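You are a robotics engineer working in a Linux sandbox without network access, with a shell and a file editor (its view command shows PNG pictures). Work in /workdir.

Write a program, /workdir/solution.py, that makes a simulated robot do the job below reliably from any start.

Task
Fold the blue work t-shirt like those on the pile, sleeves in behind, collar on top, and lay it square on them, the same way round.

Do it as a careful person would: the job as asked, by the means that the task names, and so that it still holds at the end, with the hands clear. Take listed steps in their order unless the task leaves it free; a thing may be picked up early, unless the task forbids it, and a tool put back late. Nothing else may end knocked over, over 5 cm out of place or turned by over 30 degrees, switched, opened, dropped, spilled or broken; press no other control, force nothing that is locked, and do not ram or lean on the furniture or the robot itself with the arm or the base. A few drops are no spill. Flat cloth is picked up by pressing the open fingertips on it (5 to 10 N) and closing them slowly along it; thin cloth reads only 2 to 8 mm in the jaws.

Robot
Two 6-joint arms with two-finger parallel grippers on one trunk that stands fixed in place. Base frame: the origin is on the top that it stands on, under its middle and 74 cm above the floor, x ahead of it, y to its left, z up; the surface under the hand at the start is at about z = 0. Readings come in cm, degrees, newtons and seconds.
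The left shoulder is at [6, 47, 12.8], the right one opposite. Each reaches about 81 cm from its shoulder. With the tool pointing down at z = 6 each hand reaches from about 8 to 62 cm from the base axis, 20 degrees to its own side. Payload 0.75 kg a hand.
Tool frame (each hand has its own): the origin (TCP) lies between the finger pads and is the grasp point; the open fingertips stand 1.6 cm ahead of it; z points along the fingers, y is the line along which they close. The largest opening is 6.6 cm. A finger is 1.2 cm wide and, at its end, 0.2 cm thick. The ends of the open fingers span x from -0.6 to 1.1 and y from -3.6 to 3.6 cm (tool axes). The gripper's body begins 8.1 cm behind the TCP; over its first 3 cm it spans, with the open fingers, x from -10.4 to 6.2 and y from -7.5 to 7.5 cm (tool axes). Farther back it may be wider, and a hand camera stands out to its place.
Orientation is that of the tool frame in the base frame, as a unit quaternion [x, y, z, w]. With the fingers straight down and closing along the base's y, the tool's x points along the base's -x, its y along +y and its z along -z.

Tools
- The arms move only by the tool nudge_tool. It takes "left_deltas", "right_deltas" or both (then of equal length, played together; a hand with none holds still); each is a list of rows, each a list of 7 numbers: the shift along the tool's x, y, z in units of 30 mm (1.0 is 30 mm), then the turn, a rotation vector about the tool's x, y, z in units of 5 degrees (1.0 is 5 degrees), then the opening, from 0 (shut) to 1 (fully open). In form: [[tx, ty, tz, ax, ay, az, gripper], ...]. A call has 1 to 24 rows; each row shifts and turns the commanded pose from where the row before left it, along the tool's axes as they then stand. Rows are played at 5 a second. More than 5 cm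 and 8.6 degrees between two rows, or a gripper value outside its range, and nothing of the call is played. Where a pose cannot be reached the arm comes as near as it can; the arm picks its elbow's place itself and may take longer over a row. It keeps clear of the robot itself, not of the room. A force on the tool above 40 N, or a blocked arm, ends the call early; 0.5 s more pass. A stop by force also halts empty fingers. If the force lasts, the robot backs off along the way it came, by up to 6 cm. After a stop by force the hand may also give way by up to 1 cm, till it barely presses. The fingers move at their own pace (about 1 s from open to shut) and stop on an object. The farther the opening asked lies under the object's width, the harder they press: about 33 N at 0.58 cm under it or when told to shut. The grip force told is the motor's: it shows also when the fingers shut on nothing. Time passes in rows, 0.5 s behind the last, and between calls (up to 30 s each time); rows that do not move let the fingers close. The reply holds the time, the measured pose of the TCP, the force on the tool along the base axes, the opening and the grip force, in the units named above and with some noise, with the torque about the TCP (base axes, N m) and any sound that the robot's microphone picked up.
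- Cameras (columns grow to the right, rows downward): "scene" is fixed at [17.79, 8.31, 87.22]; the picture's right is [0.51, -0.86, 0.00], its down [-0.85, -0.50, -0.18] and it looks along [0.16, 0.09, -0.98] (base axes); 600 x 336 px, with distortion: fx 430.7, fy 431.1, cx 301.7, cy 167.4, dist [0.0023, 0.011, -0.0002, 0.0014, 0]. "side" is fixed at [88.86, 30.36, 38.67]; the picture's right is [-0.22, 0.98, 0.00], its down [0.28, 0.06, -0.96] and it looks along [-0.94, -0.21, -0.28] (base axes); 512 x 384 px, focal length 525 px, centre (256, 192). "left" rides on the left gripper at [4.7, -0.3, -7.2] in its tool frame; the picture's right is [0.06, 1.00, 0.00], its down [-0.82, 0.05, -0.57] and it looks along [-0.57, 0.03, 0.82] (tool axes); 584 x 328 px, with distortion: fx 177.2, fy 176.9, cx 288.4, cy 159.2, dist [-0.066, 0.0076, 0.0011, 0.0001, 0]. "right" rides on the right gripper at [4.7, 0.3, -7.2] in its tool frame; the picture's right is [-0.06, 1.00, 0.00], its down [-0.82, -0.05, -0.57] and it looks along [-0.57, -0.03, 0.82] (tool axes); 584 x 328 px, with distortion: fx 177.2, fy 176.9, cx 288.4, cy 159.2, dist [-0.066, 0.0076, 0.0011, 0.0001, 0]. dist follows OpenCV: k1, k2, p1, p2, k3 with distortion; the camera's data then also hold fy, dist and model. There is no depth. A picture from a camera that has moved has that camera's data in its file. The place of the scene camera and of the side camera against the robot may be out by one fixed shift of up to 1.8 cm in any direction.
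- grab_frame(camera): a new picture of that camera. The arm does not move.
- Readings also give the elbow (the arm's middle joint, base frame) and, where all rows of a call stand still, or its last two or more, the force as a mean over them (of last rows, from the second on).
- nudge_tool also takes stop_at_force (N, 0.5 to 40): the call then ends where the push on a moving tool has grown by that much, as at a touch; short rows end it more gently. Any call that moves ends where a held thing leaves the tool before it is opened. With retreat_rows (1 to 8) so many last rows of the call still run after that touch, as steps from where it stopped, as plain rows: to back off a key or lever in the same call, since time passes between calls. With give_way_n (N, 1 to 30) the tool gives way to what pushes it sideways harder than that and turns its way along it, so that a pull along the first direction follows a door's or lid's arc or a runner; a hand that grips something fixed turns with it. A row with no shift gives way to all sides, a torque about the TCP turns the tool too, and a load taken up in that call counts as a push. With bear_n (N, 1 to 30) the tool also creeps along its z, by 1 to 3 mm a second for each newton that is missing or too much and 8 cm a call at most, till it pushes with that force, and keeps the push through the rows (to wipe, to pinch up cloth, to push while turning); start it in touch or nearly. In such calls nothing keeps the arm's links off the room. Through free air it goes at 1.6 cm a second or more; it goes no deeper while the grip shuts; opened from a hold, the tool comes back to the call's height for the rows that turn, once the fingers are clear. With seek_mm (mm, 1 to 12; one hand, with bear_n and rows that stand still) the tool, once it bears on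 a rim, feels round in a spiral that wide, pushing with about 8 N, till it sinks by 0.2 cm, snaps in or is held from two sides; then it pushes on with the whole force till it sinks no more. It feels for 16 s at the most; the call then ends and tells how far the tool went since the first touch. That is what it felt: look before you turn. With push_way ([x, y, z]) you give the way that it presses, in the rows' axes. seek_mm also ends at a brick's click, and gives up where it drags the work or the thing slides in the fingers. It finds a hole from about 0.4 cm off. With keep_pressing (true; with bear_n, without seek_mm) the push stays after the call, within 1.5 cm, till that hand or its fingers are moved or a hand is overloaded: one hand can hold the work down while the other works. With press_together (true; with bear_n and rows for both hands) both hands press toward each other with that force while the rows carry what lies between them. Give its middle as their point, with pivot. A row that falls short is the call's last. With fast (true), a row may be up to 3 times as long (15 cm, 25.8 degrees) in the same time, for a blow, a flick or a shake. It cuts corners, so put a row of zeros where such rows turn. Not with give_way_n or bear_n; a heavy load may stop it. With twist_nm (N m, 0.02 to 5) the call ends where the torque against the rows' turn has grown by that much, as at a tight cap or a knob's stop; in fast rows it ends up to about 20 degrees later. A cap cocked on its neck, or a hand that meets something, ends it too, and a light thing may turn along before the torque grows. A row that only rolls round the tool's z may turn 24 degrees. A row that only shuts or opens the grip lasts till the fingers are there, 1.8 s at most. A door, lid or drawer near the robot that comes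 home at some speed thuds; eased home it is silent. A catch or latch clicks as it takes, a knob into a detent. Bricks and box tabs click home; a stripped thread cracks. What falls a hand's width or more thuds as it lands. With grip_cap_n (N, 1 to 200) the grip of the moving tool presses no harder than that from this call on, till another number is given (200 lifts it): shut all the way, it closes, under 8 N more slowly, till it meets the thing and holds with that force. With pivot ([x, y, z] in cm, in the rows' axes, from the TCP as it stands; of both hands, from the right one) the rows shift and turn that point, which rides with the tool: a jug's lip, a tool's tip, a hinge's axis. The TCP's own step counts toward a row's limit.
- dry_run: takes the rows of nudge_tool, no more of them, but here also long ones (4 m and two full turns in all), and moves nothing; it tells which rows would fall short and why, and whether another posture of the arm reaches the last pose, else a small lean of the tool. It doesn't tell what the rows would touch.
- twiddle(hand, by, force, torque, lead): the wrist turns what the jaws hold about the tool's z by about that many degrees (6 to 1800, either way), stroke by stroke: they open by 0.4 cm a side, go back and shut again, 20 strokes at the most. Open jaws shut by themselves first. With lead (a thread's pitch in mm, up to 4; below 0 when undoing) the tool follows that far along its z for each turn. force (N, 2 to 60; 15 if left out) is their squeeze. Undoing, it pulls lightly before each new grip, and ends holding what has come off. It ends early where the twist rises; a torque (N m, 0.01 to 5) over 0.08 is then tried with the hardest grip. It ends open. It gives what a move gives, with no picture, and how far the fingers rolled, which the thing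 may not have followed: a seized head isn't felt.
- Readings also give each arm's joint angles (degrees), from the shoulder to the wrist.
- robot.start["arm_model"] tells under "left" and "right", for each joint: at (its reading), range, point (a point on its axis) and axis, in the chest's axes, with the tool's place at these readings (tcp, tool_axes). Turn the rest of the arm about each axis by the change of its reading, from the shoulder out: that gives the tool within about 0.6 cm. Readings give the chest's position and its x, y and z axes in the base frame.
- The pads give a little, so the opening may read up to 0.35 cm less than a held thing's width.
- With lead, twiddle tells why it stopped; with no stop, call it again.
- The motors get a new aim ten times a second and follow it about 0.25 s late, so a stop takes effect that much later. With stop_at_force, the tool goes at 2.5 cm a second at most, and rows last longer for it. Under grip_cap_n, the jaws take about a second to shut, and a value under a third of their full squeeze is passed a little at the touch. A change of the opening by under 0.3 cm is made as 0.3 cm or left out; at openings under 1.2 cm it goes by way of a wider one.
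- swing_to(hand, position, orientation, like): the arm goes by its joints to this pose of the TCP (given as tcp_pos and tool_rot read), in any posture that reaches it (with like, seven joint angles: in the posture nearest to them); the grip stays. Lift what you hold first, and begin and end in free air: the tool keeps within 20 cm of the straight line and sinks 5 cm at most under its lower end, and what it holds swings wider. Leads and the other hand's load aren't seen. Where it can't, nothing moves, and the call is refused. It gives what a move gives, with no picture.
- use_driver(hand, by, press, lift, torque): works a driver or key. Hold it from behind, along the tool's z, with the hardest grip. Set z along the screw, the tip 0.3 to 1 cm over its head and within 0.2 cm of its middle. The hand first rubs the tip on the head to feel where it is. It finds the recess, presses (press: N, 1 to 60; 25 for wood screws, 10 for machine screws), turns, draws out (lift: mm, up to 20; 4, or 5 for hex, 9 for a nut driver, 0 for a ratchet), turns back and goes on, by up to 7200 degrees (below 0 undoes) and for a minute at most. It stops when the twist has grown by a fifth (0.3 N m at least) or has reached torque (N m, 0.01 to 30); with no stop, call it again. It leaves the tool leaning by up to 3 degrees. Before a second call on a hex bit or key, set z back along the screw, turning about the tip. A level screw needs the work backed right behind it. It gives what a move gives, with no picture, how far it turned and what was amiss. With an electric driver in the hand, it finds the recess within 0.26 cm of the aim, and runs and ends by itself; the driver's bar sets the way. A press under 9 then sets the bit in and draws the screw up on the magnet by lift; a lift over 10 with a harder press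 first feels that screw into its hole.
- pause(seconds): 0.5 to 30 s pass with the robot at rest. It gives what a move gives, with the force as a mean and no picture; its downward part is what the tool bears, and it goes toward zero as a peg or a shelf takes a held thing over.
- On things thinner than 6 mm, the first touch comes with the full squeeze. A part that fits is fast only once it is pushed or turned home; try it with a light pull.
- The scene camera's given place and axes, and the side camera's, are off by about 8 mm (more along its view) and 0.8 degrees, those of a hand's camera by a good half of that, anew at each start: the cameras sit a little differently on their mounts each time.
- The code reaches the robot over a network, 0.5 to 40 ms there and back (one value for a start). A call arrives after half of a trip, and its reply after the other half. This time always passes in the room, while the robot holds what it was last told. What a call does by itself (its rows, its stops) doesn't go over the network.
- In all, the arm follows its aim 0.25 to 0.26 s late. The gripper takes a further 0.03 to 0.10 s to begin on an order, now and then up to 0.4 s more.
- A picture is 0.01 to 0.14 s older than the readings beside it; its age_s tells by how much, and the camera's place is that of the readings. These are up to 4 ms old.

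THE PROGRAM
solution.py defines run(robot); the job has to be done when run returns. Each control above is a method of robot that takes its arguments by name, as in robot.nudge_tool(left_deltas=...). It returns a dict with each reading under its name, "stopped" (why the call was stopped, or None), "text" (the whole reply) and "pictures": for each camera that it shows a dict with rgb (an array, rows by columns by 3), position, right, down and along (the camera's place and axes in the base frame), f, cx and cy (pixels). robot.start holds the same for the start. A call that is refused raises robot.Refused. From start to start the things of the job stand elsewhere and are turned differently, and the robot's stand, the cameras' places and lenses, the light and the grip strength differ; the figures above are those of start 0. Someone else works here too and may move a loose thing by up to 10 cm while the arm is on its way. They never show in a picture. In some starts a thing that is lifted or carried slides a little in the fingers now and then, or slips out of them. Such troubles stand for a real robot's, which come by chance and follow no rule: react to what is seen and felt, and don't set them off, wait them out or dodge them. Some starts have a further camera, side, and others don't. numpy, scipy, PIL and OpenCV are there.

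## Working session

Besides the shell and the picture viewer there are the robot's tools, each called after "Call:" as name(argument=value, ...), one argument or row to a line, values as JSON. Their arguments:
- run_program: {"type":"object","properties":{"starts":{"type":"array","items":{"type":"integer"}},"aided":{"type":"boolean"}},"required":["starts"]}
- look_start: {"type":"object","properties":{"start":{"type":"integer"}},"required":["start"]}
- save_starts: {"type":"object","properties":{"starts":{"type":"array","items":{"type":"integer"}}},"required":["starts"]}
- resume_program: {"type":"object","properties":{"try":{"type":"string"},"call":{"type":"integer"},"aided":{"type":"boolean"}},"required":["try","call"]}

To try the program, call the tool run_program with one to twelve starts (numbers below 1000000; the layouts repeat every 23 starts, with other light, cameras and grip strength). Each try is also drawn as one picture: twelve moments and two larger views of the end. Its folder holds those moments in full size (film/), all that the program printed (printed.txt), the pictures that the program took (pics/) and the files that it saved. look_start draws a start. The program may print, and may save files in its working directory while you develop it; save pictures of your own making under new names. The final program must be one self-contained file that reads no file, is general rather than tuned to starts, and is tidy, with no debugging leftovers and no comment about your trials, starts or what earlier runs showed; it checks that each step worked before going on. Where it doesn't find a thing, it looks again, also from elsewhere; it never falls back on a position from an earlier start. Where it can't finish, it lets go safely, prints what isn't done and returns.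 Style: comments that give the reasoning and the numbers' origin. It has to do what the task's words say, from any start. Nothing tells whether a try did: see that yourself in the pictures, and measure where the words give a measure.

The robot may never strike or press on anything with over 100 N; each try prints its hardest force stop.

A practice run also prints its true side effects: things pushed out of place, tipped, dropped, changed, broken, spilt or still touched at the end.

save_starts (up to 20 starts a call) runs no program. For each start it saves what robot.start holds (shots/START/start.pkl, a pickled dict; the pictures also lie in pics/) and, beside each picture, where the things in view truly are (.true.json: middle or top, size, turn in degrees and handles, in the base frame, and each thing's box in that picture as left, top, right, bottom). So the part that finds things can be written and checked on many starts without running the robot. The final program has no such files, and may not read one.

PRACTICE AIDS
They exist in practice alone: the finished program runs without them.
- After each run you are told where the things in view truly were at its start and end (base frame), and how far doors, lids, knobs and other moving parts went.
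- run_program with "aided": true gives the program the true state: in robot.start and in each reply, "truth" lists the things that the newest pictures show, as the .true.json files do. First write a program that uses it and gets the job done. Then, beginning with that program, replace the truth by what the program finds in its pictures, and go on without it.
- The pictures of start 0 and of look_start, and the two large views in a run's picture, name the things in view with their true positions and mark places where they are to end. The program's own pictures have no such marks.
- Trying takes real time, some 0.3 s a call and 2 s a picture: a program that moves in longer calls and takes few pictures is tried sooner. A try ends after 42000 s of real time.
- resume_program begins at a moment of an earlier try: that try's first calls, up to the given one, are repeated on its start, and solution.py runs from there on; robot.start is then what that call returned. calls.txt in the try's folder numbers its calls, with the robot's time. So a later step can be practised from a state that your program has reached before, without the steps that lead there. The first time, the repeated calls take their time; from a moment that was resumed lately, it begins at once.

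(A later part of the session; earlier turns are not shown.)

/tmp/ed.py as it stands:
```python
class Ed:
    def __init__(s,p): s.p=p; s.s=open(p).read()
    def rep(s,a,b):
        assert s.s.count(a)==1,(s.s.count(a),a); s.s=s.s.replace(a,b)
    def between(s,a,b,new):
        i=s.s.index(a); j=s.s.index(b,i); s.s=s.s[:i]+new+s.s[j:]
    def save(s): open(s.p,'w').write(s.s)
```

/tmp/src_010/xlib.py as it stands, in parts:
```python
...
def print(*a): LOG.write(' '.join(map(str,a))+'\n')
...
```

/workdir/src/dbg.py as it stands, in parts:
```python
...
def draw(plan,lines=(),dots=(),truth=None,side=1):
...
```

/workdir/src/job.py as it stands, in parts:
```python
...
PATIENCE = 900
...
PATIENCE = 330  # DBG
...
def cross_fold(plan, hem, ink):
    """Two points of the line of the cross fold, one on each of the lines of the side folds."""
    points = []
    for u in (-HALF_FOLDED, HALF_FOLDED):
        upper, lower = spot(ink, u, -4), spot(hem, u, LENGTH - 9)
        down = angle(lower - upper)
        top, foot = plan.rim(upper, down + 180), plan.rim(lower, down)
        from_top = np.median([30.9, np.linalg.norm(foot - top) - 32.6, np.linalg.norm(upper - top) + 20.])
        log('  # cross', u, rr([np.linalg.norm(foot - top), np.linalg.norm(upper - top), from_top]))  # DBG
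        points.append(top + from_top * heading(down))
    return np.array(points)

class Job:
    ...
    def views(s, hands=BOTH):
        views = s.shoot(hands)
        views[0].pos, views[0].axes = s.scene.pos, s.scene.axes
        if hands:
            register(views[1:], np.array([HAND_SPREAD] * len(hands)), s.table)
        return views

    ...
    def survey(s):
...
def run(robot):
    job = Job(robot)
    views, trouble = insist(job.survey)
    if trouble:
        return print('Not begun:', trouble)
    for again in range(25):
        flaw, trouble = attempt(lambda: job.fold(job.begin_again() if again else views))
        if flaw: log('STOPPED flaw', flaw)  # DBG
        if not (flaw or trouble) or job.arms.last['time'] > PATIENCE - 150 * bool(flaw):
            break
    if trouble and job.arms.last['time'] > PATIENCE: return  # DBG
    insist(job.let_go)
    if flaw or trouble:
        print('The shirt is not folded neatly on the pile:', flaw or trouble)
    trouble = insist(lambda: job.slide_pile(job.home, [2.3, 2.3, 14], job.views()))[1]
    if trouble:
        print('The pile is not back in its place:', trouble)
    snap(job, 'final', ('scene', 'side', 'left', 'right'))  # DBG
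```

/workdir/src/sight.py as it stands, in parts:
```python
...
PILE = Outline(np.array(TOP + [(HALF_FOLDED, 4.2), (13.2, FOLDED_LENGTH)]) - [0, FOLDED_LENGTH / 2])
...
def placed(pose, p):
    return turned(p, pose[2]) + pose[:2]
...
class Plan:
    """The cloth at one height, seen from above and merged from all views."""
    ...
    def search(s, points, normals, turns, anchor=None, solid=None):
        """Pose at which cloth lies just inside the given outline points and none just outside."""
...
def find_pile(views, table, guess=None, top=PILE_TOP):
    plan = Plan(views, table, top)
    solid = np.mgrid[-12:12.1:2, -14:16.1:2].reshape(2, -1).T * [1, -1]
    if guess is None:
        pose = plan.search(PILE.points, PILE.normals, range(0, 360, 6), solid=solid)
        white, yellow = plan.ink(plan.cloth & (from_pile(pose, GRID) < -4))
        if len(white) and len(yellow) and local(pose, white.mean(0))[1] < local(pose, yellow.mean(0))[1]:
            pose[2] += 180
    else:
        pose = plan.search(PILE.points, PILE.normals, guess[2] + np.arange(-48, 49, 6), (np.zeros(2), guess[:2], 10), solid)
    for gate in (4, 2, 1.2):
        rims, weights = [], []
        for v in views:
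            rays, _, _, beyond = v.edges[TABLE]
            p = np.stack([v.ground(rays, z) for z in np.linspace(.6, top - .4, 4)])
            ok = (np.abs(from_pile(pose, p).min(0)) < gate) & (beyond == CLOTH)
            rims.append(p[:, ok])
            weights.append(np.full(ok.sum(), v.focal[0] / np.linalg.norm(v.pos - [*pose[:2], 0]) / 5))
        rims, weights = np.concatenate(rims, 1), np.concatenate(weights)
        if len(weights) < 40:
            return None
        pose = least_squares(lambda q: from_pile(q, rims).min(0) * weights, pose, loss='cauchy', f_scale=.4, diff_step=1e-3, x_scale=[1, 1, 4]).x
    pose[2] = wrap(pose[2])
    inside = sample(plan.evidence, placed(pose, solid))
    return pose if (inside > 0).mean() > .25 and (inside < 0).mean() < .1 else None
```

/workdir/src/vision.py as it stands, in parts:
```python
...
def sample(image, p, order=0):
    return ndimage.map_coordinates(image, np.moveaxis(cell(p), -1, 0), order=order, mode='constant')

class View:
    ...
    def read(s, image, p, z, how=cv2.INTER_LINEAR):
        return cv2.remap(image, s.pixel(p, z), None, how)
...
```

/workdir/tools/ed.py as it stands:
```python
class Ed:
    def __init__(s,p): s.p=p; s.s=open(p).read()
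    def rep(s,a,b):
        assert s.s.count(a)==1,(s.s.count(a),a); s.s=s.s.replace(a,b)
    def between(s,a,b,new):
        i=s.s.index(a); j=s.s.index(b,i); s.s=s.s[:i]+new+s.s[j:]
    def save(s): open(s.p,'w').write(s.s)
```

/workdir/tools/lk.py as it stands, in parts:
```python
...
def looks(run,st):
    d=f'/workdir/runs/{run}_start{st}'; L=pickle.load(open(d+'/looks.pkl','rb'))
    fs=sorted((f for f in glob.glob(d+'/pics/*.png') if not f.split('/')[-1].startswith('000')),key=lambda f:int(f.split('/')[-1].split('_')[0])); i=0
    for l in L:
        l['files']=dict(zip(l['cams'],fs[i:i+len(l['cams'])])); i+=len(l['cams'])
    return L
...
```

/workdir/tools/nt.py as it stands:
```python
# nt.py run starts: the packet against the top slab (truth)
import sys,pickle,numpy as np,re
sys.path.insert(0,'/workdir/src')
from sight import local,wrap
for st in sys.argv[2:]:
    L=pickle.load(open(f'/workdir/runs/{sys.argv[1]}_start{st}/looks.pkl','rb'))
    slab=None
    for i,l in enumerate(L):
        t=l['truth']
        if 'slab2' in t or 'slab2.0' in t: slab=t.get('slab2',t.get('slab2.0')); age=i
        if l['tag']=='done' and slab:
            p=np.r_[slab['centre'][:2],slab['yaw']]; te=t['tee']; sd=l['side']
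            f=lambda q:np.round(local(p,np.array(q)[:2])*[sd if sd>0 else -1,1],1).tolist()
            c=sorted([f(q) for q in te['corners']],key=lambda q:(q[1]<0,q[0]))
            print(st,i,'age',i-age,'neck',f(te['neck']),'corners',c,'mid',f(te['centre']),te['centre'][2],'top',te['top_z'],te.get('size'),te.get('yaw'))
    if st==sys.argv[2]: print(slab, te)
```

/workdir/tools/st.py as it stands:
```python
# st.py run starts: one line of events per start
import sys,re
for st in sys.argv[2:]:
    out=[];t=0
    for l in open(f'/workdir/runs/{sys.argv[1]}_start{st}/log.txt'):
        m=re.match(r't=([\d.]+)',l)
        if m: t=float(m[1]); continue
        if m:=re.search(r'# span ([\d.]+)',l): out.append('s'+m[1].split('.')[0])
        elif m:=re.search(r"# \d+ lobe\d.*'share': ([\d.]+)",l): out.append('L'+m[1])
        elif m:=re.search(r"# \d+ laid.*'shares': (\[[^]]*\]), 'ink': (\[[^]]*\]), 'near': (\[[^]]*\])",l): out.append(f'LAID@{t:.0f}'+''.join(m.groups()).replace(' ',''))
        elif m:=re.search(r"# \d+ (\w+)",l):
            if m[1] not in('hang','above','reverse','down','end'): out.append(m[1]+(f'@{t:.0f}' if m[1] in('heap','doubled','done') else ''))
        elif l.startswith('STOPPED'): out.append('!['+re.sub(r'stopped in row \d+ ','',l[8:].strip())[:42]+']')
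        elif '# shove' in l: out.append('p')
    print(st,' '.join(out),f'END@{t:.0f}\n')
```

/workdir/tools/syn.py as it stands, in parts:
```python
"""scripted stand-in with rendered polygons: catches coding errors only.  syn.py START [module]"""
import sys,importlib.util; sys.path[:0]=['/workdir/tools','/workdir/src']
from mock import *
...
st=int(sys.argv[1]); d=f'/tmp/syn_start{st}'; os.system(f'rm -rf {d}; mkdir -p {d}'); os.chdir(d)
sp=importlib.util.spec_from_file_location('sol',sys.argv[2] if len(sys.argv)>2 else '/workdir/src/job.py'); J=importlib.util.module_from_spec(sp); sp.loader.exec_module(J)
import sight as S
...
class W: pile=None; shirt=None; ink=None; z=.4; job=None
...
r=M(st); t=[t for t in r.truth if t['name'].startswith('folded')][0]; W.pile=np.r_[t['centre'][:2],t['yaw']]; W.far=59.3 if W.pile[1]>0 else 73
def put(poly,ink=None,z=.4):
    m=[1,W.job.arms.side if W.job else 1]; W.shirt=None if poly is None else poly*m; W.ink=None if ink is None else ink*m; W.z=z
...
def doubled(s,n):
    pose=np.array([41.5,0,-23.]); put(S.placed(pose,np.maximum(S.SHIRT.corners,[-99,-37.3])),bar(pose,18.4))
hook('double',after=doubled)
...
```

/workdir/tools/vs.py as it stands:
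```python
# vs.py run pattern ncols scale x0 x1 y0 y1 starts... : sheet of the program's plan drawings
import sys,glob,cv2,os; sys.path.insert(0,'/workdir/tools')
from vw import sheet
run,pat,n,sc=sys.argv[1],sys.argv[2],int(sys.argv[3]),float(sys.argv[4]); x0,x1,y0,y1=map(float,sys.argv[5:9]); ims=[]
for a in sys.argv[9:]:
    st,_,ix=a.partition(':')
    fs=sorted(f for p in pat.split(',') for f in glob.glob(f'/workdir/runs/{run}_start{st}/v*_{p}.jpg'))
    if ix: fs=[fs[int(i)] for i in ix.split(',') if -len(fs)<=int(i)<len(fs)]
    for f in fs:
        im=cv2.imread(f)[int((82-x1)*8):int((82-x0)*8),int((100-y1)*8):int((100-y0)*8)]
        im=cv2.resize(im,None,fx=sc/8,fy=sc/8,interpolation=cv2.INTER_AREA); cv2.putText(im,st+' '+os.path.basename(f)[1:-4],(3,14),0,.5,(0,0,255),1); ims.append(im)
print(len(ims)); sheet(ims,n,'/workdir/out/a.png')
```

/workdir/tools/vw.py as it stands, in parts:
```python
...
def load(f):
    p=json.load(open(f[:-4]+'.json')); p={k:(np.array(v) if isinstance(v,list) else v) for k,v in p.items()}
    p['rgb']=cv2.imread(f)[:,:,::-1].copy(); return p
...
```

```bash
cd /workdir; df -h . | tail -1; du -sh runs; cat tools/lk.py | head -30; python3 - <<'EOF'
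import sys; sys.path.insert(0,'/workdir/tools')
from ed import Ed
e=Ed('/workdir/src/job.py')
e.rep("np.linalg.norm(upper - top) + 20.]","np.linalg.norm(upper - top) + 19.7]")
e.rep("    if trouble and job.arms.last['time'] > PATIENCE: return  # DBG","    if job.arms.last['time'] > PATIENCE: return  # DBG")
e.rep("PATIENCE - 150 * bool(flaw)","PATIENCE - 60 * bool(flaw)")
e.save()
EOF
sed -i 's/\[-99,-37.3\]/[-99,-35.3]/' tools/syn.py; timeout 550 python3 tools/syn.py 0 2>&1 | tail -5 | cut -c1-1500; grep STOPPED /tmp/syn_start0/log.txt
```

```text
/dev/vda        252G  2.4G   79G   3% /
764M	runs
import pickle,glob,re,sys; sys.path[:0]=['/workdir/tools','/workdir/src']
from vw import *
def looks(run,st):
    d=f'/workdir/runs/{run}_start{st}'; L=pickle.load(open(d+'/looks.pkl','rb'))
    fs=sorted((f for f in glob.glob(d+'/pics/*.png') if not f.split('/')[-1].startswith('000')),key=lambda f:int(f.split('/')[-1].split('_')[0])); i=0
    for l in L:
        l['files']=dict(zip(l['cams'],fs[i:i+len(l['cams'])])); i+=len(l['cams'])
    return L
if __name__=='__main__':
    # lk.py run tags cams ncols width [crop l,t,r,b fractions] starts
    run,tags,cams,n,w,crop=sys.argv[1],sys.argv[2].split(','),sys.argv[3].split(','),int(sys.argv[4]),int(sys.argv[5]),list(map(float,sys.argv[6].split(','))); ims=[]
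    for st in sys.argv[7:]:
        for c in cams:
            for k,l in enumerate(looks(run,st)):
                if l['tag'] in tags and c in l['files']:
                    im=cv2.imread(l['files'][c]); H,W=im.shape[:2]; im=im[int(crop[1]*H):int(crop[3]*H),int(crop[0]*W):int(crop[2]*W)]
                    im=np.clip(im*(200/np.percentile(im,97)),0,255).astype(np.uint8)
                    im=cv2.resize(im,(w,int(w*im.shape[0]/im.shape[1])),interpolation=cv2.INTER_AREA); cv2.putText(im,f"{st} {k} {l['tag']}",(3,14),0,.5,(0,0,255),1); ims.append(im)
    print(len(ims)); sheet(ims,n,'/workdir/out/a.png')
take_corner 1 4; take_tail 1 9; find_shoulder 1 29; free_tip 1 33; take_tail 2 42; find_shoulder 2 62; free_tip 2 66; take_tail 3 68; take_tail 4 86; find_shoulder 3 106; take_tail 5 116; find_shoulder 4 136; lay 1 149; take_tail 6 165; find_shoulder 5 185; lay 2 198; double 1 207; push_pile 1 227; push_pile 2 240; push_pile 3 250; lay_on_pile 1 299; flaw 1 315; recover 1 315; take_off_pile 1 317; put_down 1 321; push_pile 4 331; push_pile 5 340; push_pile 6 350; push_pile 7 361; take_corner 2 372; take_tail 7 377; find_shoulder 6 398; lay 3 410; double 2 420; push_pile 8 437; push_pile 9 449; push_pile 10 459; push_pile 11 467; lay_on_pile 2 516; flaw 2 533; push_pile 12 533; push_pile 13 541; push_pile 14 550; push_pile 15 560; The pile is not back in its place: the pile is not to be seen

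END 575.8000000000001 [36.43603681 60.61115749 93.24484711] [36.8, 60.7, 4.9] 93.0
STOPPED flaw the shirt sticks out over the pile
STOPPED the pile is not to be seen 
STOPPED the pile is not to be seen 
STOPPED the pile is not to be seen 
```

```bash
cd /workdir; mkdir -p keep; cp -r runs/023_start* keep/; sed -i "s#    d=f'/workdir/runs/{run}_start{st}'; L=pickle#    import os\n    d=f'/workdir/keep/{run}_start{st}'; d=d if os.path.exists(d) else d.replace('keep','runs'); L=pickle#" tools/lk.py; grep -E "# (pile|shove)|STOPPED" /tmp/syn_start0/log.txt | tail -12 | cut -c1-200; cat > /tmp/t.py <<'EOF'
import sys,pickle
L=pickle.load(open('/tmp/syn_start0/looks.pkl','rb'))
print([(l['cams'],l['side'],l['table']) for l in L[-4:]])
EOF
python3 /tmp/t.py
```

```text
  # pile [36.3, 26.6, -0.4] wanted [36.6, 26.4, -0.2] 1
  # pile [36.3, 26.5, -0.4] wanted [36.3, 26.6, -0.4] 1
  # shove [36.3, 26.5, -0.4] [0.0, -11.0, 9.0, 6.0] P goal [36.5, 60.7, 93.3]
  # pile [41.8, 28.3, 16.6] wanted [42.0, 28.2, 16.3] 1
  # shove [41.8, 28.3, 16.6] [2.0, -5.0, -9.0, 10.0] P goal [36.5, 60.7, 93.3]
  # pile [32.2, 24.9, 39.9] wanted [32.4, 25.0, 39.7] 1
  # shove [32.2, 24.9, 39.9] [0.0, -9.0, 0.0, 22.0] P goal [36.5, 60.7, 93.3]
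  # pile [38.8, 44.8, 103.5] wanted [38.8, 44.7, 103.6] 1
  # shove [38.8, 44.8, 103.5] [0.0, 2.0, 0.0, 16.0] P goal [36.5, 60.7, 93.3]
STOPPED the pile is not to be seen 
STOPPED the pile is not to be seen 
STOPPED the pile is not to be seen 
[(['left', 'right'], 1, array([58.75695749, 14.84152748, 79.68835899, 79.68526401])), (['scene', 'left', 'right'], 1, array([58.75695749, 14.84152748, 79.68835899, 79.68526401])), (['left', 'right'], 1, array([58.75695749, 14.84152748, 79.68835899, 79.68526401])), (['scene', 'left', 'right'], 1, array([58.75695749, 14.84152748, 79.68835899, 79.68526401]))]
```

```bash
cd /workdir; cat > /tmp/t.py <<'EOF'
import sys,re
src=open('/workdir/tools/syn.py').read().split('def put(')[0]
sys.argv=['x','0']; exec(src)
job=J.Job(r); V=job.survey(); print(job.pile,W.pile)
for top in (5.9,7.9):
    print(top,S.find_pile(job.views(),job.table,job.pile,top))
job.on_pile=True
V=job.views(); plan=S.Plan(V,job.table,7.9)
solid = np.mgrid[-12:12.1:2, -14:16.1:2].reshape(2, -1).T * [1, -1]
ins=S.sample(plan.evidence,S.placed(W.pile,solid)); print((ins>0).mean(),(ins<0).mean(),plan.area)
pose = plan.search(S.PILE.points, S.PILE.normals, job.pile[2] + np.arange(-48, 49, 6), (np.zeros(2), job.pile[:2], 10), solid); print(pose)
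cv2.imwrite('/workdir/out/a.png',cv2.resize(J.draw(plan,[S.placed(pose,S.PILE.points)]),None,fx=.6,fy=.6))
EOF
python3 /tmp/t.py
```

```text
[36.53292592 60.70644361 93.25187094] [36.8 60.7 93. ]
5.9 [36.55672022 60.75055757 93.31669578]
7.9 None
0.6923076923076923 0.10576923076923077 750.625
[36.         58.         93.25187094]
```

```bash
cd /workdir; sed -i 's/(inside < 0).mean() < .1 else None/(inside < 0).mean() < .17 else None/' src/sight.py; cp -r src bak/src_024
```

```text
(no output)
```

Call:
run_program(
  starts=[46,49,58,60,62,47,48,50,51,52,55,56],
  aided=true,
)

```text
start 46: the program ran to its end; ended at 356 s after 174 calls; force stops 0; side effects: work tee is still touched; picture: runs/024_start46/film.png
truly, at the start (base frame, cm): blue work t-shirt middle [41.1, 7.0, 4.4], its own corners (two of the hem, then the upper outer ends) [[38.7, 0.5, 0.1], [48.7, 18.9, 0.8], [49.0, 8.7, 0.1], [46.2, 5.9, 0.1]], the middle of its top edge [50.9, 9.6, 0.1], 14% lying open; folded blue t-shirt middle [36.8, 60.7, 4.9], turned 93.0 degrees; folded blue t-shirt middle [35.8, 59.5, 2.9], turned 94.0 degrees; folded blue t-shirt middle [36.2, 60.4, 0.9], turned 92.0 degrees
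truly, at the end (base frame, cm): blue work t-shirt middle [61.5, -3.4, 14.9], its own corners (two of the hem, then the upper outer ends) [[59.2, -20.2, 2.7], [69.3, -10.4, 12.1], [64.5, -2.8, 21.5], [60.8, 0.4, -2.7]], the middle of its top edge [73.1, -1.8, 5.9], 14% lying open

start 49: the program ran to its end; ended at 346 s after 183 calls; force stops 0; side effects: tee pile was pushed out of place; work tee is still touched; picture: runs/024_start49/film.png
truly, at the start (base frame, cm): blue work t-shirt middle [23.5, 16.2, 4.4], its own corners (two of the hem, then the upper outer ends) [[25.0, 23.0, 0.1], [17.5, 3.4, 0.9], [15.8, 13.5, 0.1], [18.2, 16.6, 0.1]], the middle of its top edge [14.2, 12.4, 0.1], 14% lying open; folded blue t-shirt middle [31.0, -23.1, 4.9], turned -101.0 degrees; folded blue t-shirt middle [32.1, -23.2, 2.9], turned -100.0 degrees; folded blue t-shirt middle [31.4, -23.4, 0.9], turned -102.0 degrees
truly, at the end (base frame, cm): blue work t-shirt middle [39.3, 8.6, 4.1], its own corners (two of the hem, then the upper outer ends) [[27.7, 36.8, 0.2], [37.3, 15.6, 11.9], [40.3, -18.4, 0.4], [30.4, 15.8, 20.7]], the middle of its top edge [37.9, -12.6, 0.5], 25% lying open

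start 58: the program ran to its end; ended at 207 s after 130 calls; force stops 0; side effects: none; picture: runs/024_start58/film.png
truly, at the start (base frame, cm): blue work t-shirt middle [24.9, 26.9, 4.4], its own corners (two of the hem, then the upper outer ends) [[23.2, 33.7, 0.1], [25.1, 12.8, 0.8], [19.2, 21.1, 0.1], [20.0, 25.0, 0.1]], the middle of its top edge [18.2, 19.4, 0.1], 13% lying open; folded blue t-shirt middle [27.1, -13.5, 4.9], turned -92.0 degrees; folded blue t-shirt middle [28.4, -13.0, 2.9], turned -91.0 degrees; folded blue t-shirt middle [27.8, -13.9, 0.9], turned -94.0 degrees
truly, at the end (base frame, cm): blue work t-shirt middle [25.3, -11.6, 7.4], its own corners (two of the hem, then the upper outer ends) [[37.4, -12.5, 6.0], [39.7, -24.9, 6.0], [26.2, -10.6, 8.3], [26.8, -13.6, 6.0]], the middle of its top edge [42.2, -13.0, 6.6], 27% lying open

start 60: the program ran to its end; ended at 198 s after 118 calls; force stops 0; side effects: none; picture: runs/024_start60/film.png
truly, at the start (base frame, cm): blue work t-shirt middle [22.0, 23.3, 4.4], its own corners (two of the hem, then the upper outer ends) [[22.9, 30.2, 0.1], [17.1, 10.1, 0.8], [14.6, 20.0, 0.1], [16.7, 23.3, 0.1]], the middle of its top edge [13.0, 18.7, 0.1], 14% lying open; folded blue t-shirt middle [28.6, -18.3, 4.9], turned -93.0 degrees; folded blue t-shirt middle [29.8, -18.0, 2.9], turned -92.0 degrees; folded blue t-shirt middle [29.2, -18.9, 0.9], turned -95.0 degrees
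truly, at the end (base frame, cm): blue work t-shirt middle [27.6, -18.9, 7.2], its own corners (two of the hem, then the upper outer ends) [[42.0, -16.3, 6.0], [36.4, -31.0, 7.2], [33.0, -32.8, 8.1], [28.7, -19.9, 6.0]], the middle of its top edge [44.9, -19.3, 6.4], 29% lying open

start 62: the program ran to its end; ended at 488 s after 265 calls; force stops 2, the hardest at 40 N; side effects: tee pile was pushed out of place; picture: runs/024_start62/film.png
truly, at the start (base frame, cm): blue work t-shirt middle [35.9, 14.9, 4.4], its own corners (two of the hem, then the upper outer ends) [[36.8, 7.9, 0.1], [37.2, 28.9, 0.8], [42.2, 20.0, 0.1], [41.0, 16.2, 0.1]], the middle of its top edge [43.4, 21.6, 0.1], 14% lying open; folded blue t-shirt middle [36.4, 63.4, 4.9], turned 89.0 degrees; folded blue t-shirt middle [35.3, 62.7, 2.9], turned 91.0 degrees; folded blue t-shirt middle [35.7, 63.7, 0.9], turned 88.0 degrees
truly, at the end (base frame, cm): blue work t-shirt middle [35.6, 24.3, 7.2], its own corners (two of the hem, then the upper outer ends) [[30.9, 37.3, 6.0], [39.0, 36.0, 6.5], [34.6, 24.1, 6.1], [35.1, 29.2, 6.5]], the middle of its top edge [36.1, 40.0, 6.3], 28% lying open; folded blue t-shirt middle [35.7, 26.0, 4.9], turned -1.0 degrees; folded blue t-shirt middle [36.0, 27.2, 2.9], turned 1.0 degrees

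start 47: the program ran to its end; ended at 224 s after 128 calls; force stops 0; side effects: none; picture: runs/024_start47/film.png
truly, at the start (base frame, cm): blue work t-shirt middle [34.8, -17.3, 4.4], its own corners (two of the hem, then the upper outer ends) [[36.8, -24.1, 0.1], [34.1, -3.2, 0.8], [40.3, -11.3, 0.1], [39.7, -15.2, 0.1]], the middle of its top edge [41.3, -9.6, 0.1], 14% lying open; folded blue t-shirt middle [33.1, 23.8, 4.9], turned 82.0 degrees; folded blue t-shirt middle [31.9, 24.0, 2.9], turned 84.0 degrees; folded blue t-shirt middle [32.6, 24.5, 0.9], turned 81.0 degrees
truly, at the end (base frame, cm): blue work t-shirt middle [35.3, 25.2, 7.3], its own corners (two of the hem, then the upper outer ends) [[17.3, 19.3, 6.0], [24.8, 27.1, 6.0], [35.4, 23.6, 6.0], [27.7, 24.0, 7.6]], the middle of its top edge [18.0, 27.2, 6.3], 28% lying open; folded blue t-shirt middle [33.5, 24.4, 4.9], turned 82.0 degrees

start 48: the program ran to its end; ended at 363 s after 204 calls; force stops 0; side effects: tee pile was pushed out of place; picture: runs/024_start48/film.png
truly, at the start (base frame, cm): blue work t-shirt middle [21.3, 22.8, 4.4], its own corners (two of the hem, then the upper outer ends) [[23.9, 29.3, 0.1], [13.4, 11.1, 0.9], [13.3, 21.4, 0.1], [16.2, 24.1, 0.1]], the middle of its top edge [11.5, 20.5, 0.1], 14% lying open; folded blue t-shirt middle [30.1, -15.1, 4.9], turned -106.0 degrees; folded blue t-shirt middle [31.2, -14.7, 2.9], turned -105.0 degrees; folded blue t-shirt middle [30.5, -14.8, 0.9], turned -108.0 degrees
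truly, at the end (base frame, cm): blue work t-shirt middle [31.3, -4.2, 0.7], its own corners (two of the hem, then the upper outer ends) [[43.4, 22.0, 0.2], [15.7, 26.3, 0.9], [22.4, -21.8, 0.1], [62.8, -12.5, 0.8]], the middle of its top edge [30.4, -30.5, 0.2], 69% lying open; folded blue t-shirt middle [40.8, -48.2, 4.9], turned -86.0 degrees; folded blue t-shirt middle [41.0, -48.0, 2.9], turned -90.0 degrees; folded blue t-shirt middle [40.6, -48.9, 0.9], turned -92.0 degrees

start 50: the program ran to its end; ended at 348 s after 180 calls; force stops 0; side effects: work tee is still touched; picture: runs/024_start50/film.png
truly, at the start (base frame, cm): blue work t-shirt middle [40.3, 4.9, 4.4], its own corners (two of the hem, then the upper outer ends) [[41.0, -2.0, 0.1], [41.9, 18.9, 0.8], [46.7, 9.9, 0.1], [45.4, 6.1, 0.1]], the middle of its top edge [48.0, 11.4, 0.1], 14% lying open; folded blue t-shirt middle [37.0, 54.0, 4.9], turned 95.0 degrees; folded blue t-shirt middle [36.0, 52.6, 2.9], turned 96.0 degrees
truly, at the end (base frame, cm): blue work t-shirt middle [43.3, -9.9, 3.6], its own corners (two of the hem, then the upper outer ends) [[31.2, 2.5, 21.9], [29.0, 21.8, 0.3], [35.2, -5.6, 0.1], [48.4, -37.4, 0.1]], the middle of its top edge [48.0, -32.7, 0.2], 28% lying open

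start 51: the program ran to its end; ended at 337 s after 179 calls; force stops 0; side effects: tee pile was pushed out of place; work tee is still touched; picture: runs/024_start51/film.png
truly, at the start (base frame, cm): blue work t-shirt middle [39.6, -20.9, 4.4], its own corners (two of the hem, then the upper outer ends) [[37.7, -27.6, 0.1], [46.3, -8.4, 0.8], [47.4, -18.6, 0.1], [44.8, -21.6, 0.1]], the middle of its top edge [49.1, -17.6, 0.1], 14% lying open; folded blue t-shirt middle [31.1, 20.2, 4.9], turned 78.0 degrees; folded blue t-shirt middle [30.0, 20.1, 2.9], turned 79.0 degrees; folded blue t-shirt middle [30.7, 20.3, 0.9], turned 76.0 degrees
truly, at the end (base frame, cm): blue work t-shirt middle [32.2, -10.0, 5.2], its own corners (two of the hem, then the upper outer ends) [[28.0, -14.6, 13.8], [18.0, -39.2, 1.1], [19.6, -20.9, 22.8], [35.4, 16.7, 3.0]], the middle of its top edge [26.0, 3.8, 2.3], 30% lying open; folded blue t-shirt middle [43.0, 52.7, 4.9], turned 81.0 degrees; folded blue t-shirt middle [41.9, 52.8, 2.9], turned 82.0 degrees; folded blue t-shirt middle [42.5, 53.0, 0.9], turned 79.0 degrees

start 52: the program ran to its end; ended at 372 s after 190 calls; force stops 0; side effects: work tee is still touched; picture: runs/024_start52/film.png
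truly, at the start (base frame, cm): blue work t-shirt middle [27.3, 21.1, 4.4], its own corners (two of the hem, then the upper outer ends) [[23.9, 15.0, 0.1], [36.7, 31.7, 0.8], [35.4, 21.5, 0.1], [32.2, 19.2, 0.1]], the middle of its top edge [37.3, 22.1, 0.1], 14% lying open; folded blue t-shirt middle [30.9, 70.3, 4.9], turned 84.0 degrees; folded blue t-shirt middle [29.7, 70.4, 2.9], turned 85.0 degrees; folded blue t-shirt middle [30.4, 71.2, 0.9], turned 82.0 degrees
truly, at the end (base frame, cm): blue work t-shirt middle [35.6, -6.8, 4.2], its own corners (two of the hem, then the upper outer ends) [[22.5, -38.8, 0.5], [32.4, -10.7, 11.6], [36.2, 22.0, 1.0], [24.6, -16.2, 22.6]], the middle of its top edge [33.3, 12.6, 0.6], 28% lying open

start 55: the program ran to its end; ended at 343 s after 185 calls; force stops 0; side effects: tee pile was pushed out of place; work tee is still touched; picture: runs/024_start55/film.png
truly, at the start (base frame, cm): blue work t-shirt middle [36.6, -12.4, 4.4], its own corners (two of the hem, then the upper outer ends) [[37.0, -19.4, 0.1], [39.0, 1.5, 0.8], [43.3, -7.8, 0.1], [41.8, -11.5, 0.1]], the middle of its top edge [44.7, -6.3, 0.1], 14% lying open; folded blue t-shirt middle [30.0, 20.6, 4.9], turned 73.0 degrees; folded blue t-shirt middle [28.9, 20.1, 2.9], turned 74.0 degrees; folded blue t-shirt middle [29.7, 20.3, 0.9], turned 72.0 degrees
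truly, at the end (base frame, cm): blue work t-shirt middle [38.8, -27.9, 11.6], its own corners (two of the hem, then the upper outer ends) [[35.2, -35.7, 47.2], [32.7, -30.8, 7.8], [46.3, -17.5, 0.1], [43.6, -32.1, 0.1]], the middle of its top edge [27.5, -12.8, 0.2], 15% lying open

start 56: the program ran to its end; ended at 351 s after 192 calls; force stops 0; side effects: none; picture: runs/024_start56/film.png
truly, at the start (base frame, cm): blue work t-shirt middle [39.1, -16.7, 4.4], its own corners (two of the hem, then the upper outer ends) [[37.4, -23.5, 0.1], [45.5, -4.1, 0.9], [46.8, -14.3, 0.1], [44.3, -17.4, 0.1]], the middle of its top edge [48.6, -13.3, 0.1], 14% lying open; folded blue t-shirt middle [35.8, 28.4, 4.9], turned 88.0 degrees; folded blue t-shirt middle [34.5, 27.9, 2.9], turned 89.0 degrees; folded blue t-shirt middle [35.2, 28.8, 0.9], turned 86.0 degrees
truly, at the end (base frame, cm): blue work t-shirt middle [38.3, 27.4, 7.2], its own corners (two of the hem, then the upper outer ends) [[25.2, 25.6, 6.0], [24.6, 36.6, 6.0], [40.5, 25.7, 6.0], [33.4, 27.1, 6.0]], the middle of its top edge [20.6, 27.4, 6.4], 28% lying open; folded blue t-shirt middle [36.3, 26.8, 4.9], turned 90.0 degrees; folded blue t-shirt middle [35.0, 26.7, 2.9], turned 90.0 degrees
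The shirt is not folded neatly on the pile: the shirt sticks out over the pile
```

```bash
cd /workdir; cp -r runs/024_start* keep/; python3 tools/st.py 024 46 49 58 60 62 47 48 50 51 52 55 56
```

```text
46 heap@3 tail s69 L0.0 L0.0 sleeve tail s68 L1.8 L0.0 s59 LAID@104[0.63,0.64][][-19.3,-22.2] heap@104 tail tail s60 tail s73 L1.72 L0.0 s51 LAID@182[0.69,1.0][-7.3,-22.81][-24.0,-20.9] LAID@182[0.61,0.82][][-20.1,-21.2] heap@182 tail s60 tail s73 L1.72 L0.0 s58 LAID@263[0.95,0.89][3.3,-19.26][-17.2,-21.9] tail s75 L1.76 L0.0 s63 LAID@318[1.0,1.0][-1.09,-16.23][-22.8,-23.9] tuck ![the shirt has slipped out] END@356

49 p p heap@27 tail s74 L1.73 L0.0 tail s75 L1.85 L0.0 s63 LAID@127[1.0,0.84][][-17.4,-20.9] tail s74 L0.0 L0.0 sleeve tail s73 L0.0 L0.0 sleeve tail s74 L0.0 L0.0 sleeve tail tail s64 tail tail s64 tail s75 L0.0 L1.81 ![the shirt has not come to lie flat in time] END@346

58 p p heap@24 tail s75 L1.82 L0.0 s55 LAID@82[0.98,1.0][1.26,-17.06][-20.4,-22.5] tuck doubled@101 p p p p doubled@138 ready done@166 p p p p final END@206

60 p p p heap@34 tail s74 L1.67 L0.0 s51 LAID@97[1.0,1.0][-1.94,-18.31][-18.8,-20.0] tuck doubled@118 p p p doubled@149 ready done@174 p p final END@197

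62 heap@4 tail s76 L1.68 L0.0 s63 LAID@70[0.98,1.0][-0.61,-16.67][-21.3,-22.9] tuck doubled@107 p p p doubled@140 ready done@164 ![flaw the shirt sticks out over the pile] p p ![push (left hand): the force on the tool pa] p p p heap@233 tail tail s73 L0.0 L0.0 sleeve tail s76 L1.87 L0.0 tail s76 L1.91 L0.0 s63 LAID@376[0.98,1.0][-1.51,-15.81][-22.6,-23.2] tuck doubled@400 p p p ![push (left hand): the force on the tool pa] p p doubled@447 ready done@487 END@487

47 p heap@18 tail s70 L0.0 L0.0 sleeve tail s75 L1.73 L0.0 s63 LAID@116[1.0,1.0][-0.46,-16.14][-20.4,-22.1] tuck doubled@140 p p doubled@164 ready done@193 p p p final END@223

48 p p heap@28 tail s74 L1.67 L0.0 s55 LAID@87[0.98,1.0][-0.11,-17.8][-20.2,-21.4] tuck doubled@107 p p p p doubled@145 ready done@169 ![flaw the shirt sticks out over the pile] p p p heap@219 tail tail tail s64 tail s74 L0.0 L0.0 sleeve tail s75 L0.0 L1.96 s64 LAID@363[0.95,0.96][10.95,-23.02][-13.0,-19.3] ![the shirt has not come to lie flat in time] END@363

50 heap@4 tail s74 L0.0 L0.0 sleeve tail tail s56 tail tail s74 L0.0 L1.85 s63 heap@135 tail s75 L0.0 L0.0 sleeve tail s75 L0.0 L1.91 s63 LAID@254[0.95,1.0][][-22.1,-23.3] tail s73 L0.0 L0.0 sleeve tail s76 L0.0 L0.0 sleeve ![the shirt has not come to lie flat in time] END@348

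51 p p heap@26 tail s74 L0.0 L0.0 sleeve tail s69 L0.0 L0.0 sleeve tail tail s37 tail s74 L0.0 L0.0 sleeve tail s75 L1.82 L0.0 s63 LAID@234[0.98,0.97][2.61,-16.93][-17.5,-20.2] tail s75 L0.0 L0.0 sleeve tail s76 L1.87 L0.0 ![(left hand): the held thing left the tool;] heap@329 ![the shirt has not come to lie flat in time] END@337

52 heap@3 tail s74 L1.96 L0.0 tail s75 L1.92 L0.0 s59 LAID@95[0.74,1.0][][-15.5,-22.7] heap@95 tail s73 L0.0 L0.0 sleeve tail s73 L0.0 L0.0 sleeve tail s76 L0.0 L1.68 tail s76 L1.92 L0.0 s63 LAID@283[0.92,1.0][][-19.7,-21.3] heap@283 tail s75 L0.0 L0.0 sleeve tail s76 L0.0 L0.0 sleeve ![the shirt has not come to lie flat in time] END@372

55 p heap@16 tail s69 L0.0 L0.0 sleeve tail s75 L1.86 L0.0 s63 LAID@114[0.98,1.0][-0.37,-17.15][-21.0,-22.3] tuck doubled@138 p p p p doubled@178 ready done@209 ![flaw the collar is not over the one below] p p p heap@260 tail s75 L0.0 L0.0 sleeve tail tail s55 ![the shirt has not come to lie flat in time] END@343

56 p heap@17 tail s73 L0.0 L0.0 sleeve tail s70 L0.0 L0.0 sleeve tail s74 L1.91 L0.0 s62 LAID@160[0.74,0.93][4.91,-20.2][-18.7,-23.0] LAID@160[0.73,0.83][][-19.6,-21.7] heap@160 tail s73 L0.0 L1.82 s62 LAID@223[0.98,0.78][0.93,-16.01][-21.3,-23.1] tuck doubled@249 p p p p doubled@290 ready done@318 ![flaw the shirt sticks out over the pile] p p p final END@351
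```

```bash
cd /workdir; python3 tools/vs.py 024 done 4 8 10 66 0 62 58 60 62 47 48 55 56; python3 tools/nt.py 024 58 60 62 47 48 55 56 | cut -c1-220; grep -hE "# [0-9]+ done|# hold" runs/024_start{58,60,62,47,48,55,56}/log.txt | cut -c1-220
```

```text
8
58 16 age 0 neck [0.1, 15.0] corners [[-12.9, 15.7], [14.1, 13.0], [-13.0, -16.5], [14.4, -14.1]] mid [0.2, -1.9] 7.5 top 12.0 None None
{'name': 'folded blue t-shirt', 'centre': [37.3, -24.0, 4.9], 'size': [28.6, 37.2, 2.0], 'yaw': 179.0, 'tilt': 0, 'foot_top_z': [3.9, 5.9]} {'name': 'blue work t-shirt', 'centre': [37.5, -22.1, 7.5], 'corners': [[51.9, -
60 16 age 0 neck [1.1, 15.2] corners [[-12.6, 14.7], [13.9, 13.3], [-13.2, -16.9], [15.2, -17.2]] mid [-0.3, -2.2] 7.2 top 11.2 None None
62 13 age 0 neck [0.1, 15.6] corners [[-13.8, 13.7], [13.7, 12.2], [-13.8, -18.2], [18.2, -15.9]] mid [0.4, -2.7] 7.4 top 11.3 None None
62 41 age 0 neck [0.2, 14.0] corners [[-14.9, 13.2], [14.0, 14.0], [-13.8, -17.8], [15.9, -16.5]] mid [-0.1, -1.7] 7.2 top 10.5 None None
47 16 age 0 neck [0.4, 15.9] corners [[-13.5, 15.5], [13.9, 14.5], [-11.1, -17.6], [14.0, -17.5]] mid [1.1, -1.5] 7.3 top 11.1 None None
48 16 age 0 neck [0.5, 15.0] corners [[-13.3, 15.3], [15.0, 11.5], [-13.8, -16.9], [15.4, -17.0]] mid [0.4, -3.0] 7.2 top 12.3 None None
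55 18 age 0 neck [-2.5, 17.0] corners [[-16.6, 13.1], [12.0, 16.1], [-13.0, -18.3], [16.0, -14.6]] mid [0.1, -0.8] 7.2 top 9.8 None None
56 24 age 0 neck [0.4, 15.6] corners [[-13.7, 14.4], [12.1, 13.4], [-12.6, -18.3], [17.9, -15.7]] mid [0.5, -2.0] 7.3 top 10.3 None None
  # hold 0.64 0.48 [-14.2, -7.4] [-14.2, -31.6]
  # 16 done {'pile': [36.76, 23.85, 0.79], 'neck': [-0.68, -0.27, 1.94], 'beyond': [0.61, 0.05, -5.33, -1.13]} area 775 dots []
  # hold 0.78 0.72 [-14.2, -9.3] [-14.2, -32.4]
  # 16 done {'pile': [35.16, 23.08, -0.35], 'neck': [1.06, -0.49, -3.03], 'beyond': [1.61, 0.38, -6.79, -0.67]} area 805 dots []
  # hold 0.7 0.63 [-14.2, -7.9] [-14.2, -33.7]
  # 13 done {'pile': [36.56, 28.3, 6.1], 'neck': [3.13, 0.82, -1.38], 'beyond': [4.23, -0.11, -3.47, -0.88]} area 918 dots []
  # hold 0.65 0.63 [-14.2, -12.2] [-14.2, -34.1]
  # 41 done {'pile': [35.57, 25.75, -0.52], 'neck': [-0.05, 0.99, -0.39], 'beyond': [1.38, 0.89, -2.65, -1.35]} area 945 dots []
  # hold 0.76 0.81 [-14.2, -7.0] [-14.2, -31.2]
  # 16 done {'pile': [38.57, 27.54, 7.06], 'neck': [1.66, -0.63, -2.66], 'beyond': [0.51, 0.01, -4.12, 0.2]} area 877 dots []
  # hold 0.62 0.62 [-14.2, -10.3] [-14.2, -32.1]
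  # 16 done {'pile': [37.05, 24.91, -2.78], 'neck': [0.83, -0.89, -1.91], 'beyond': [21.86, -0.27, -5.19, 66.65]} area 993 dots []
  # hold 0.74 0.52 [-14.2, -9.5] [-14.2, -33.2]
  # 18 done {'pile': [36.33, 24.73, -0.34], 'neck': [-4.22, 0.8, 5.22], 'beyond': [1.89, 0.0, -2.05, -1.19]} area 936 dots []
  # hold 0.7 0.61 [-14.2, -8.2] [-14.2, -33.1]
  # 24 done {'pile': [36.89, 24.55, 5.26], 'neck': [2.21, 0.6, -3.74], 'beyond': [3.15, -0.34, -3.05, -1.39]} area 892 dots []
```

View /workdir/out/a.png

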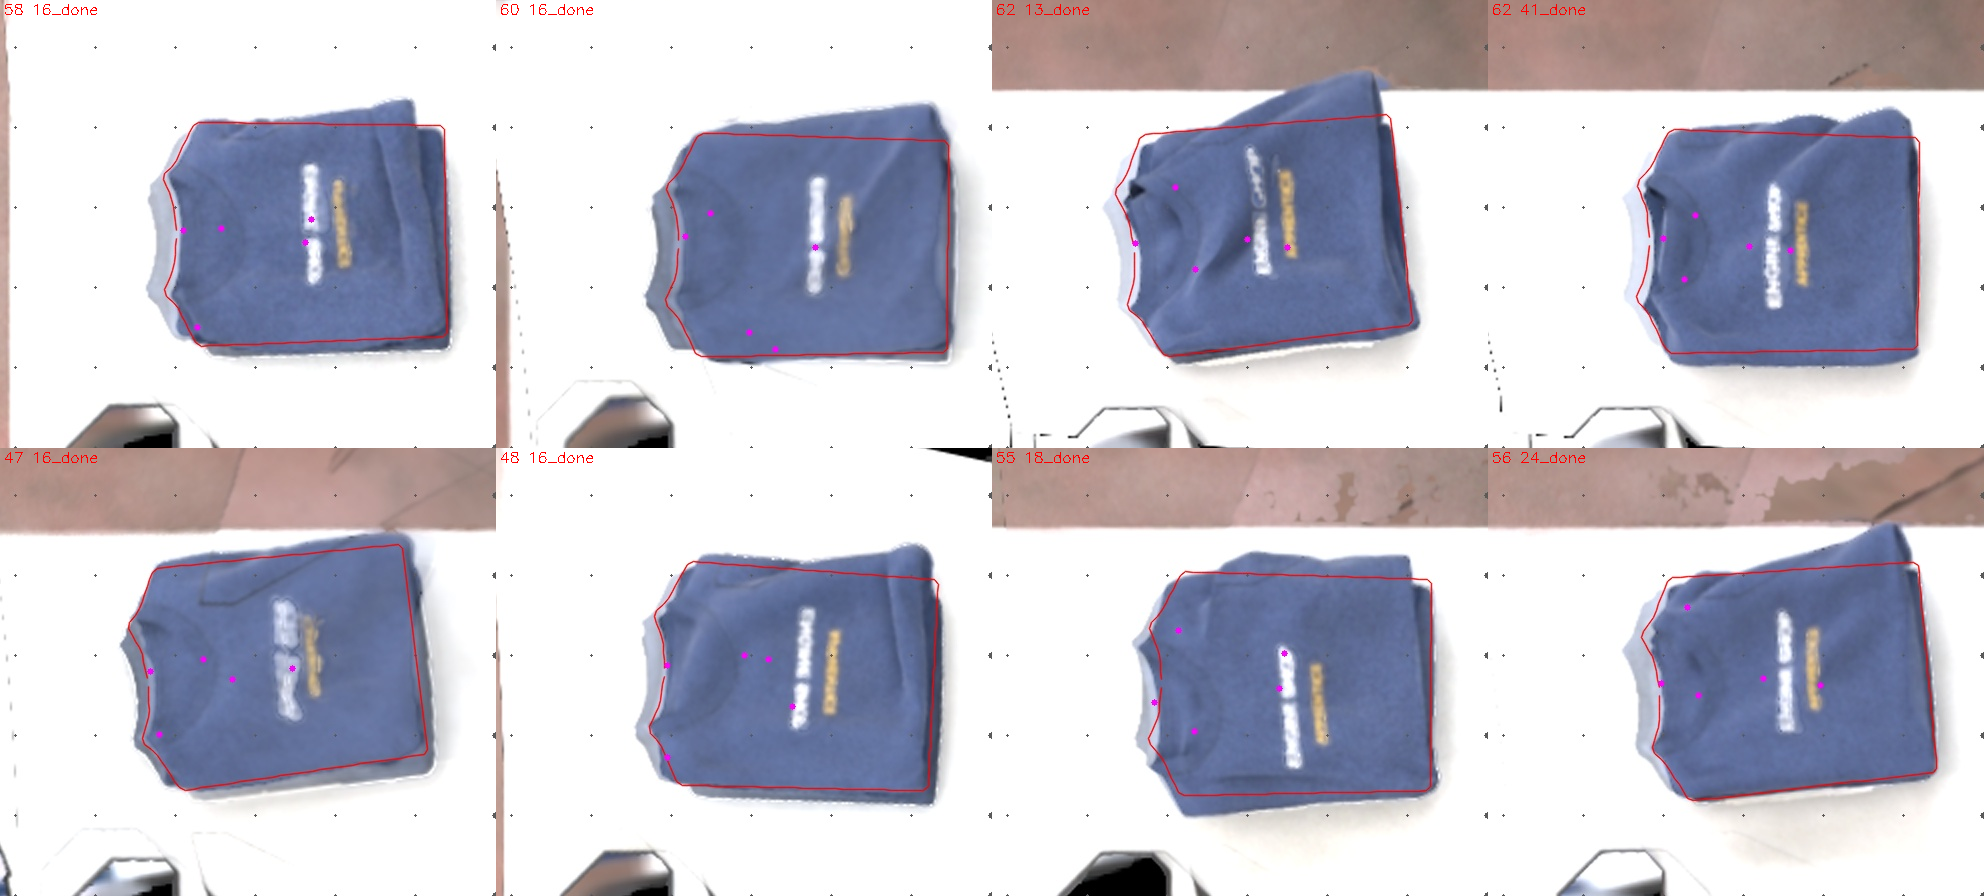

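```bash
cd /workdir; python3 tools/lk.py 024 end side 3 640 0,0.2,1,0.85 58 60 62 47 48 55 56
```

```text
8
```

View /workdir/out/a.png

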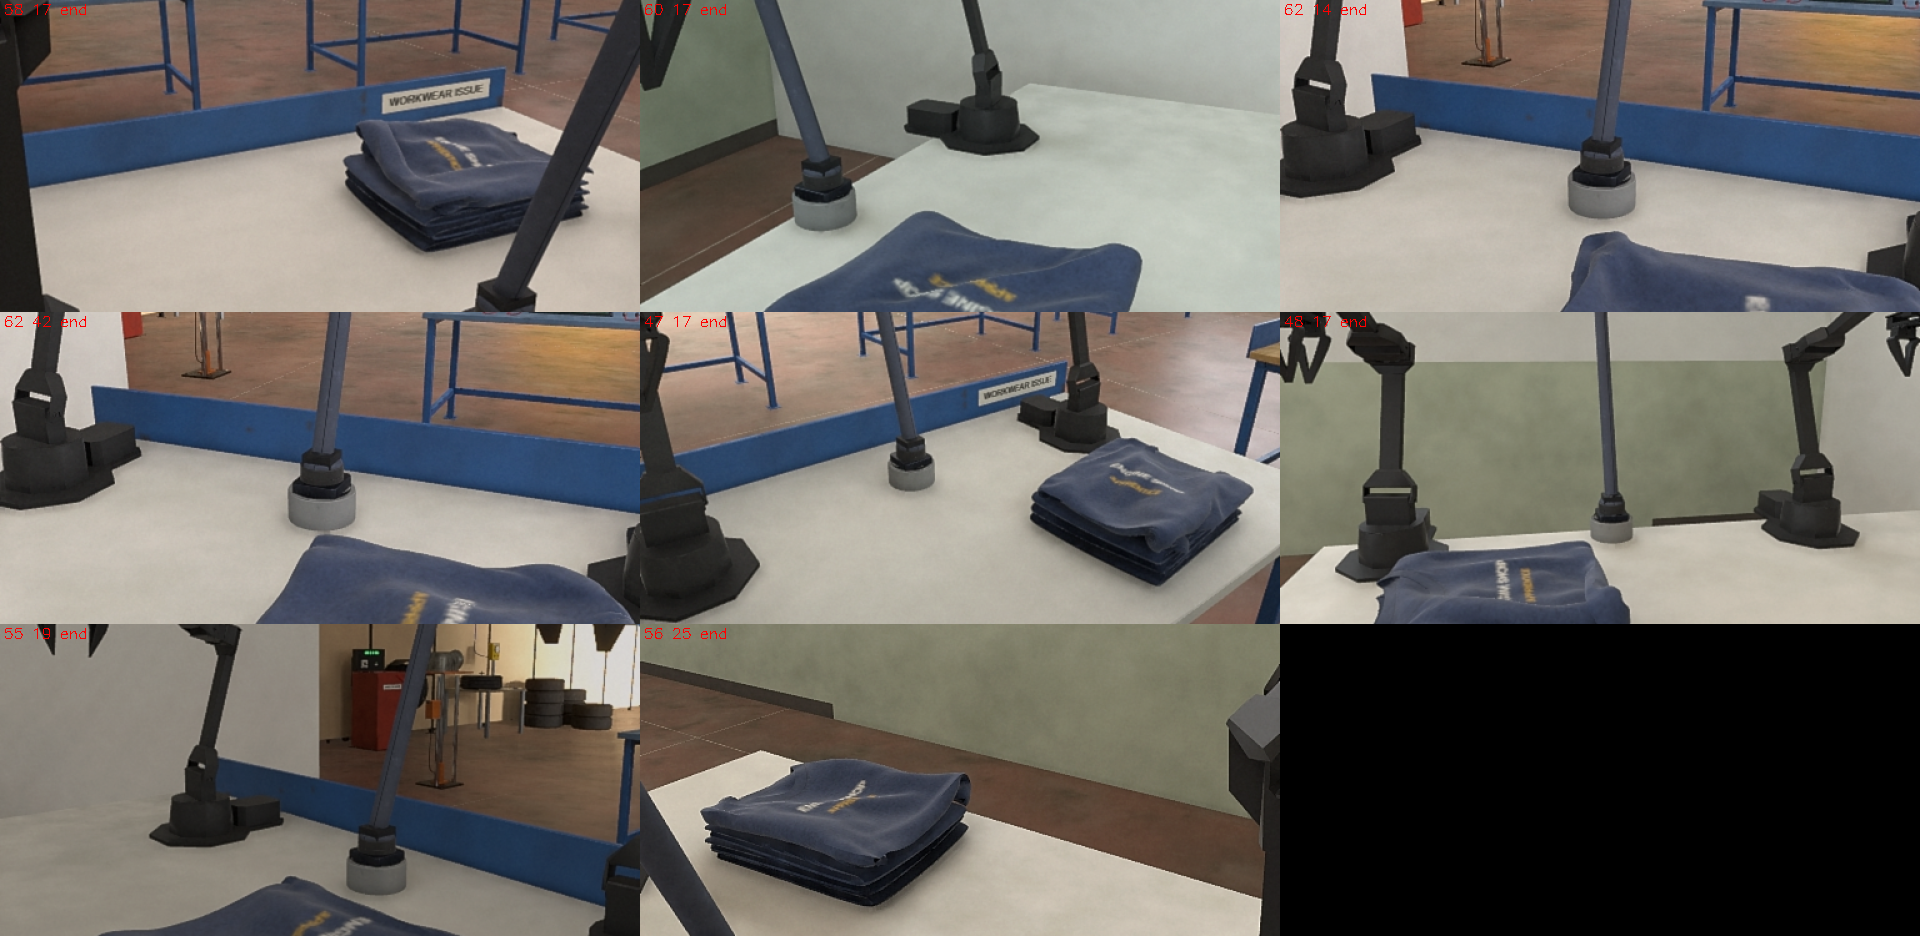

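```bash
cd /workdir; python3 tools/lk.py 024 above,reverse,down side 3 560 0,0,1,1 56 47 58
```

```text
9
```

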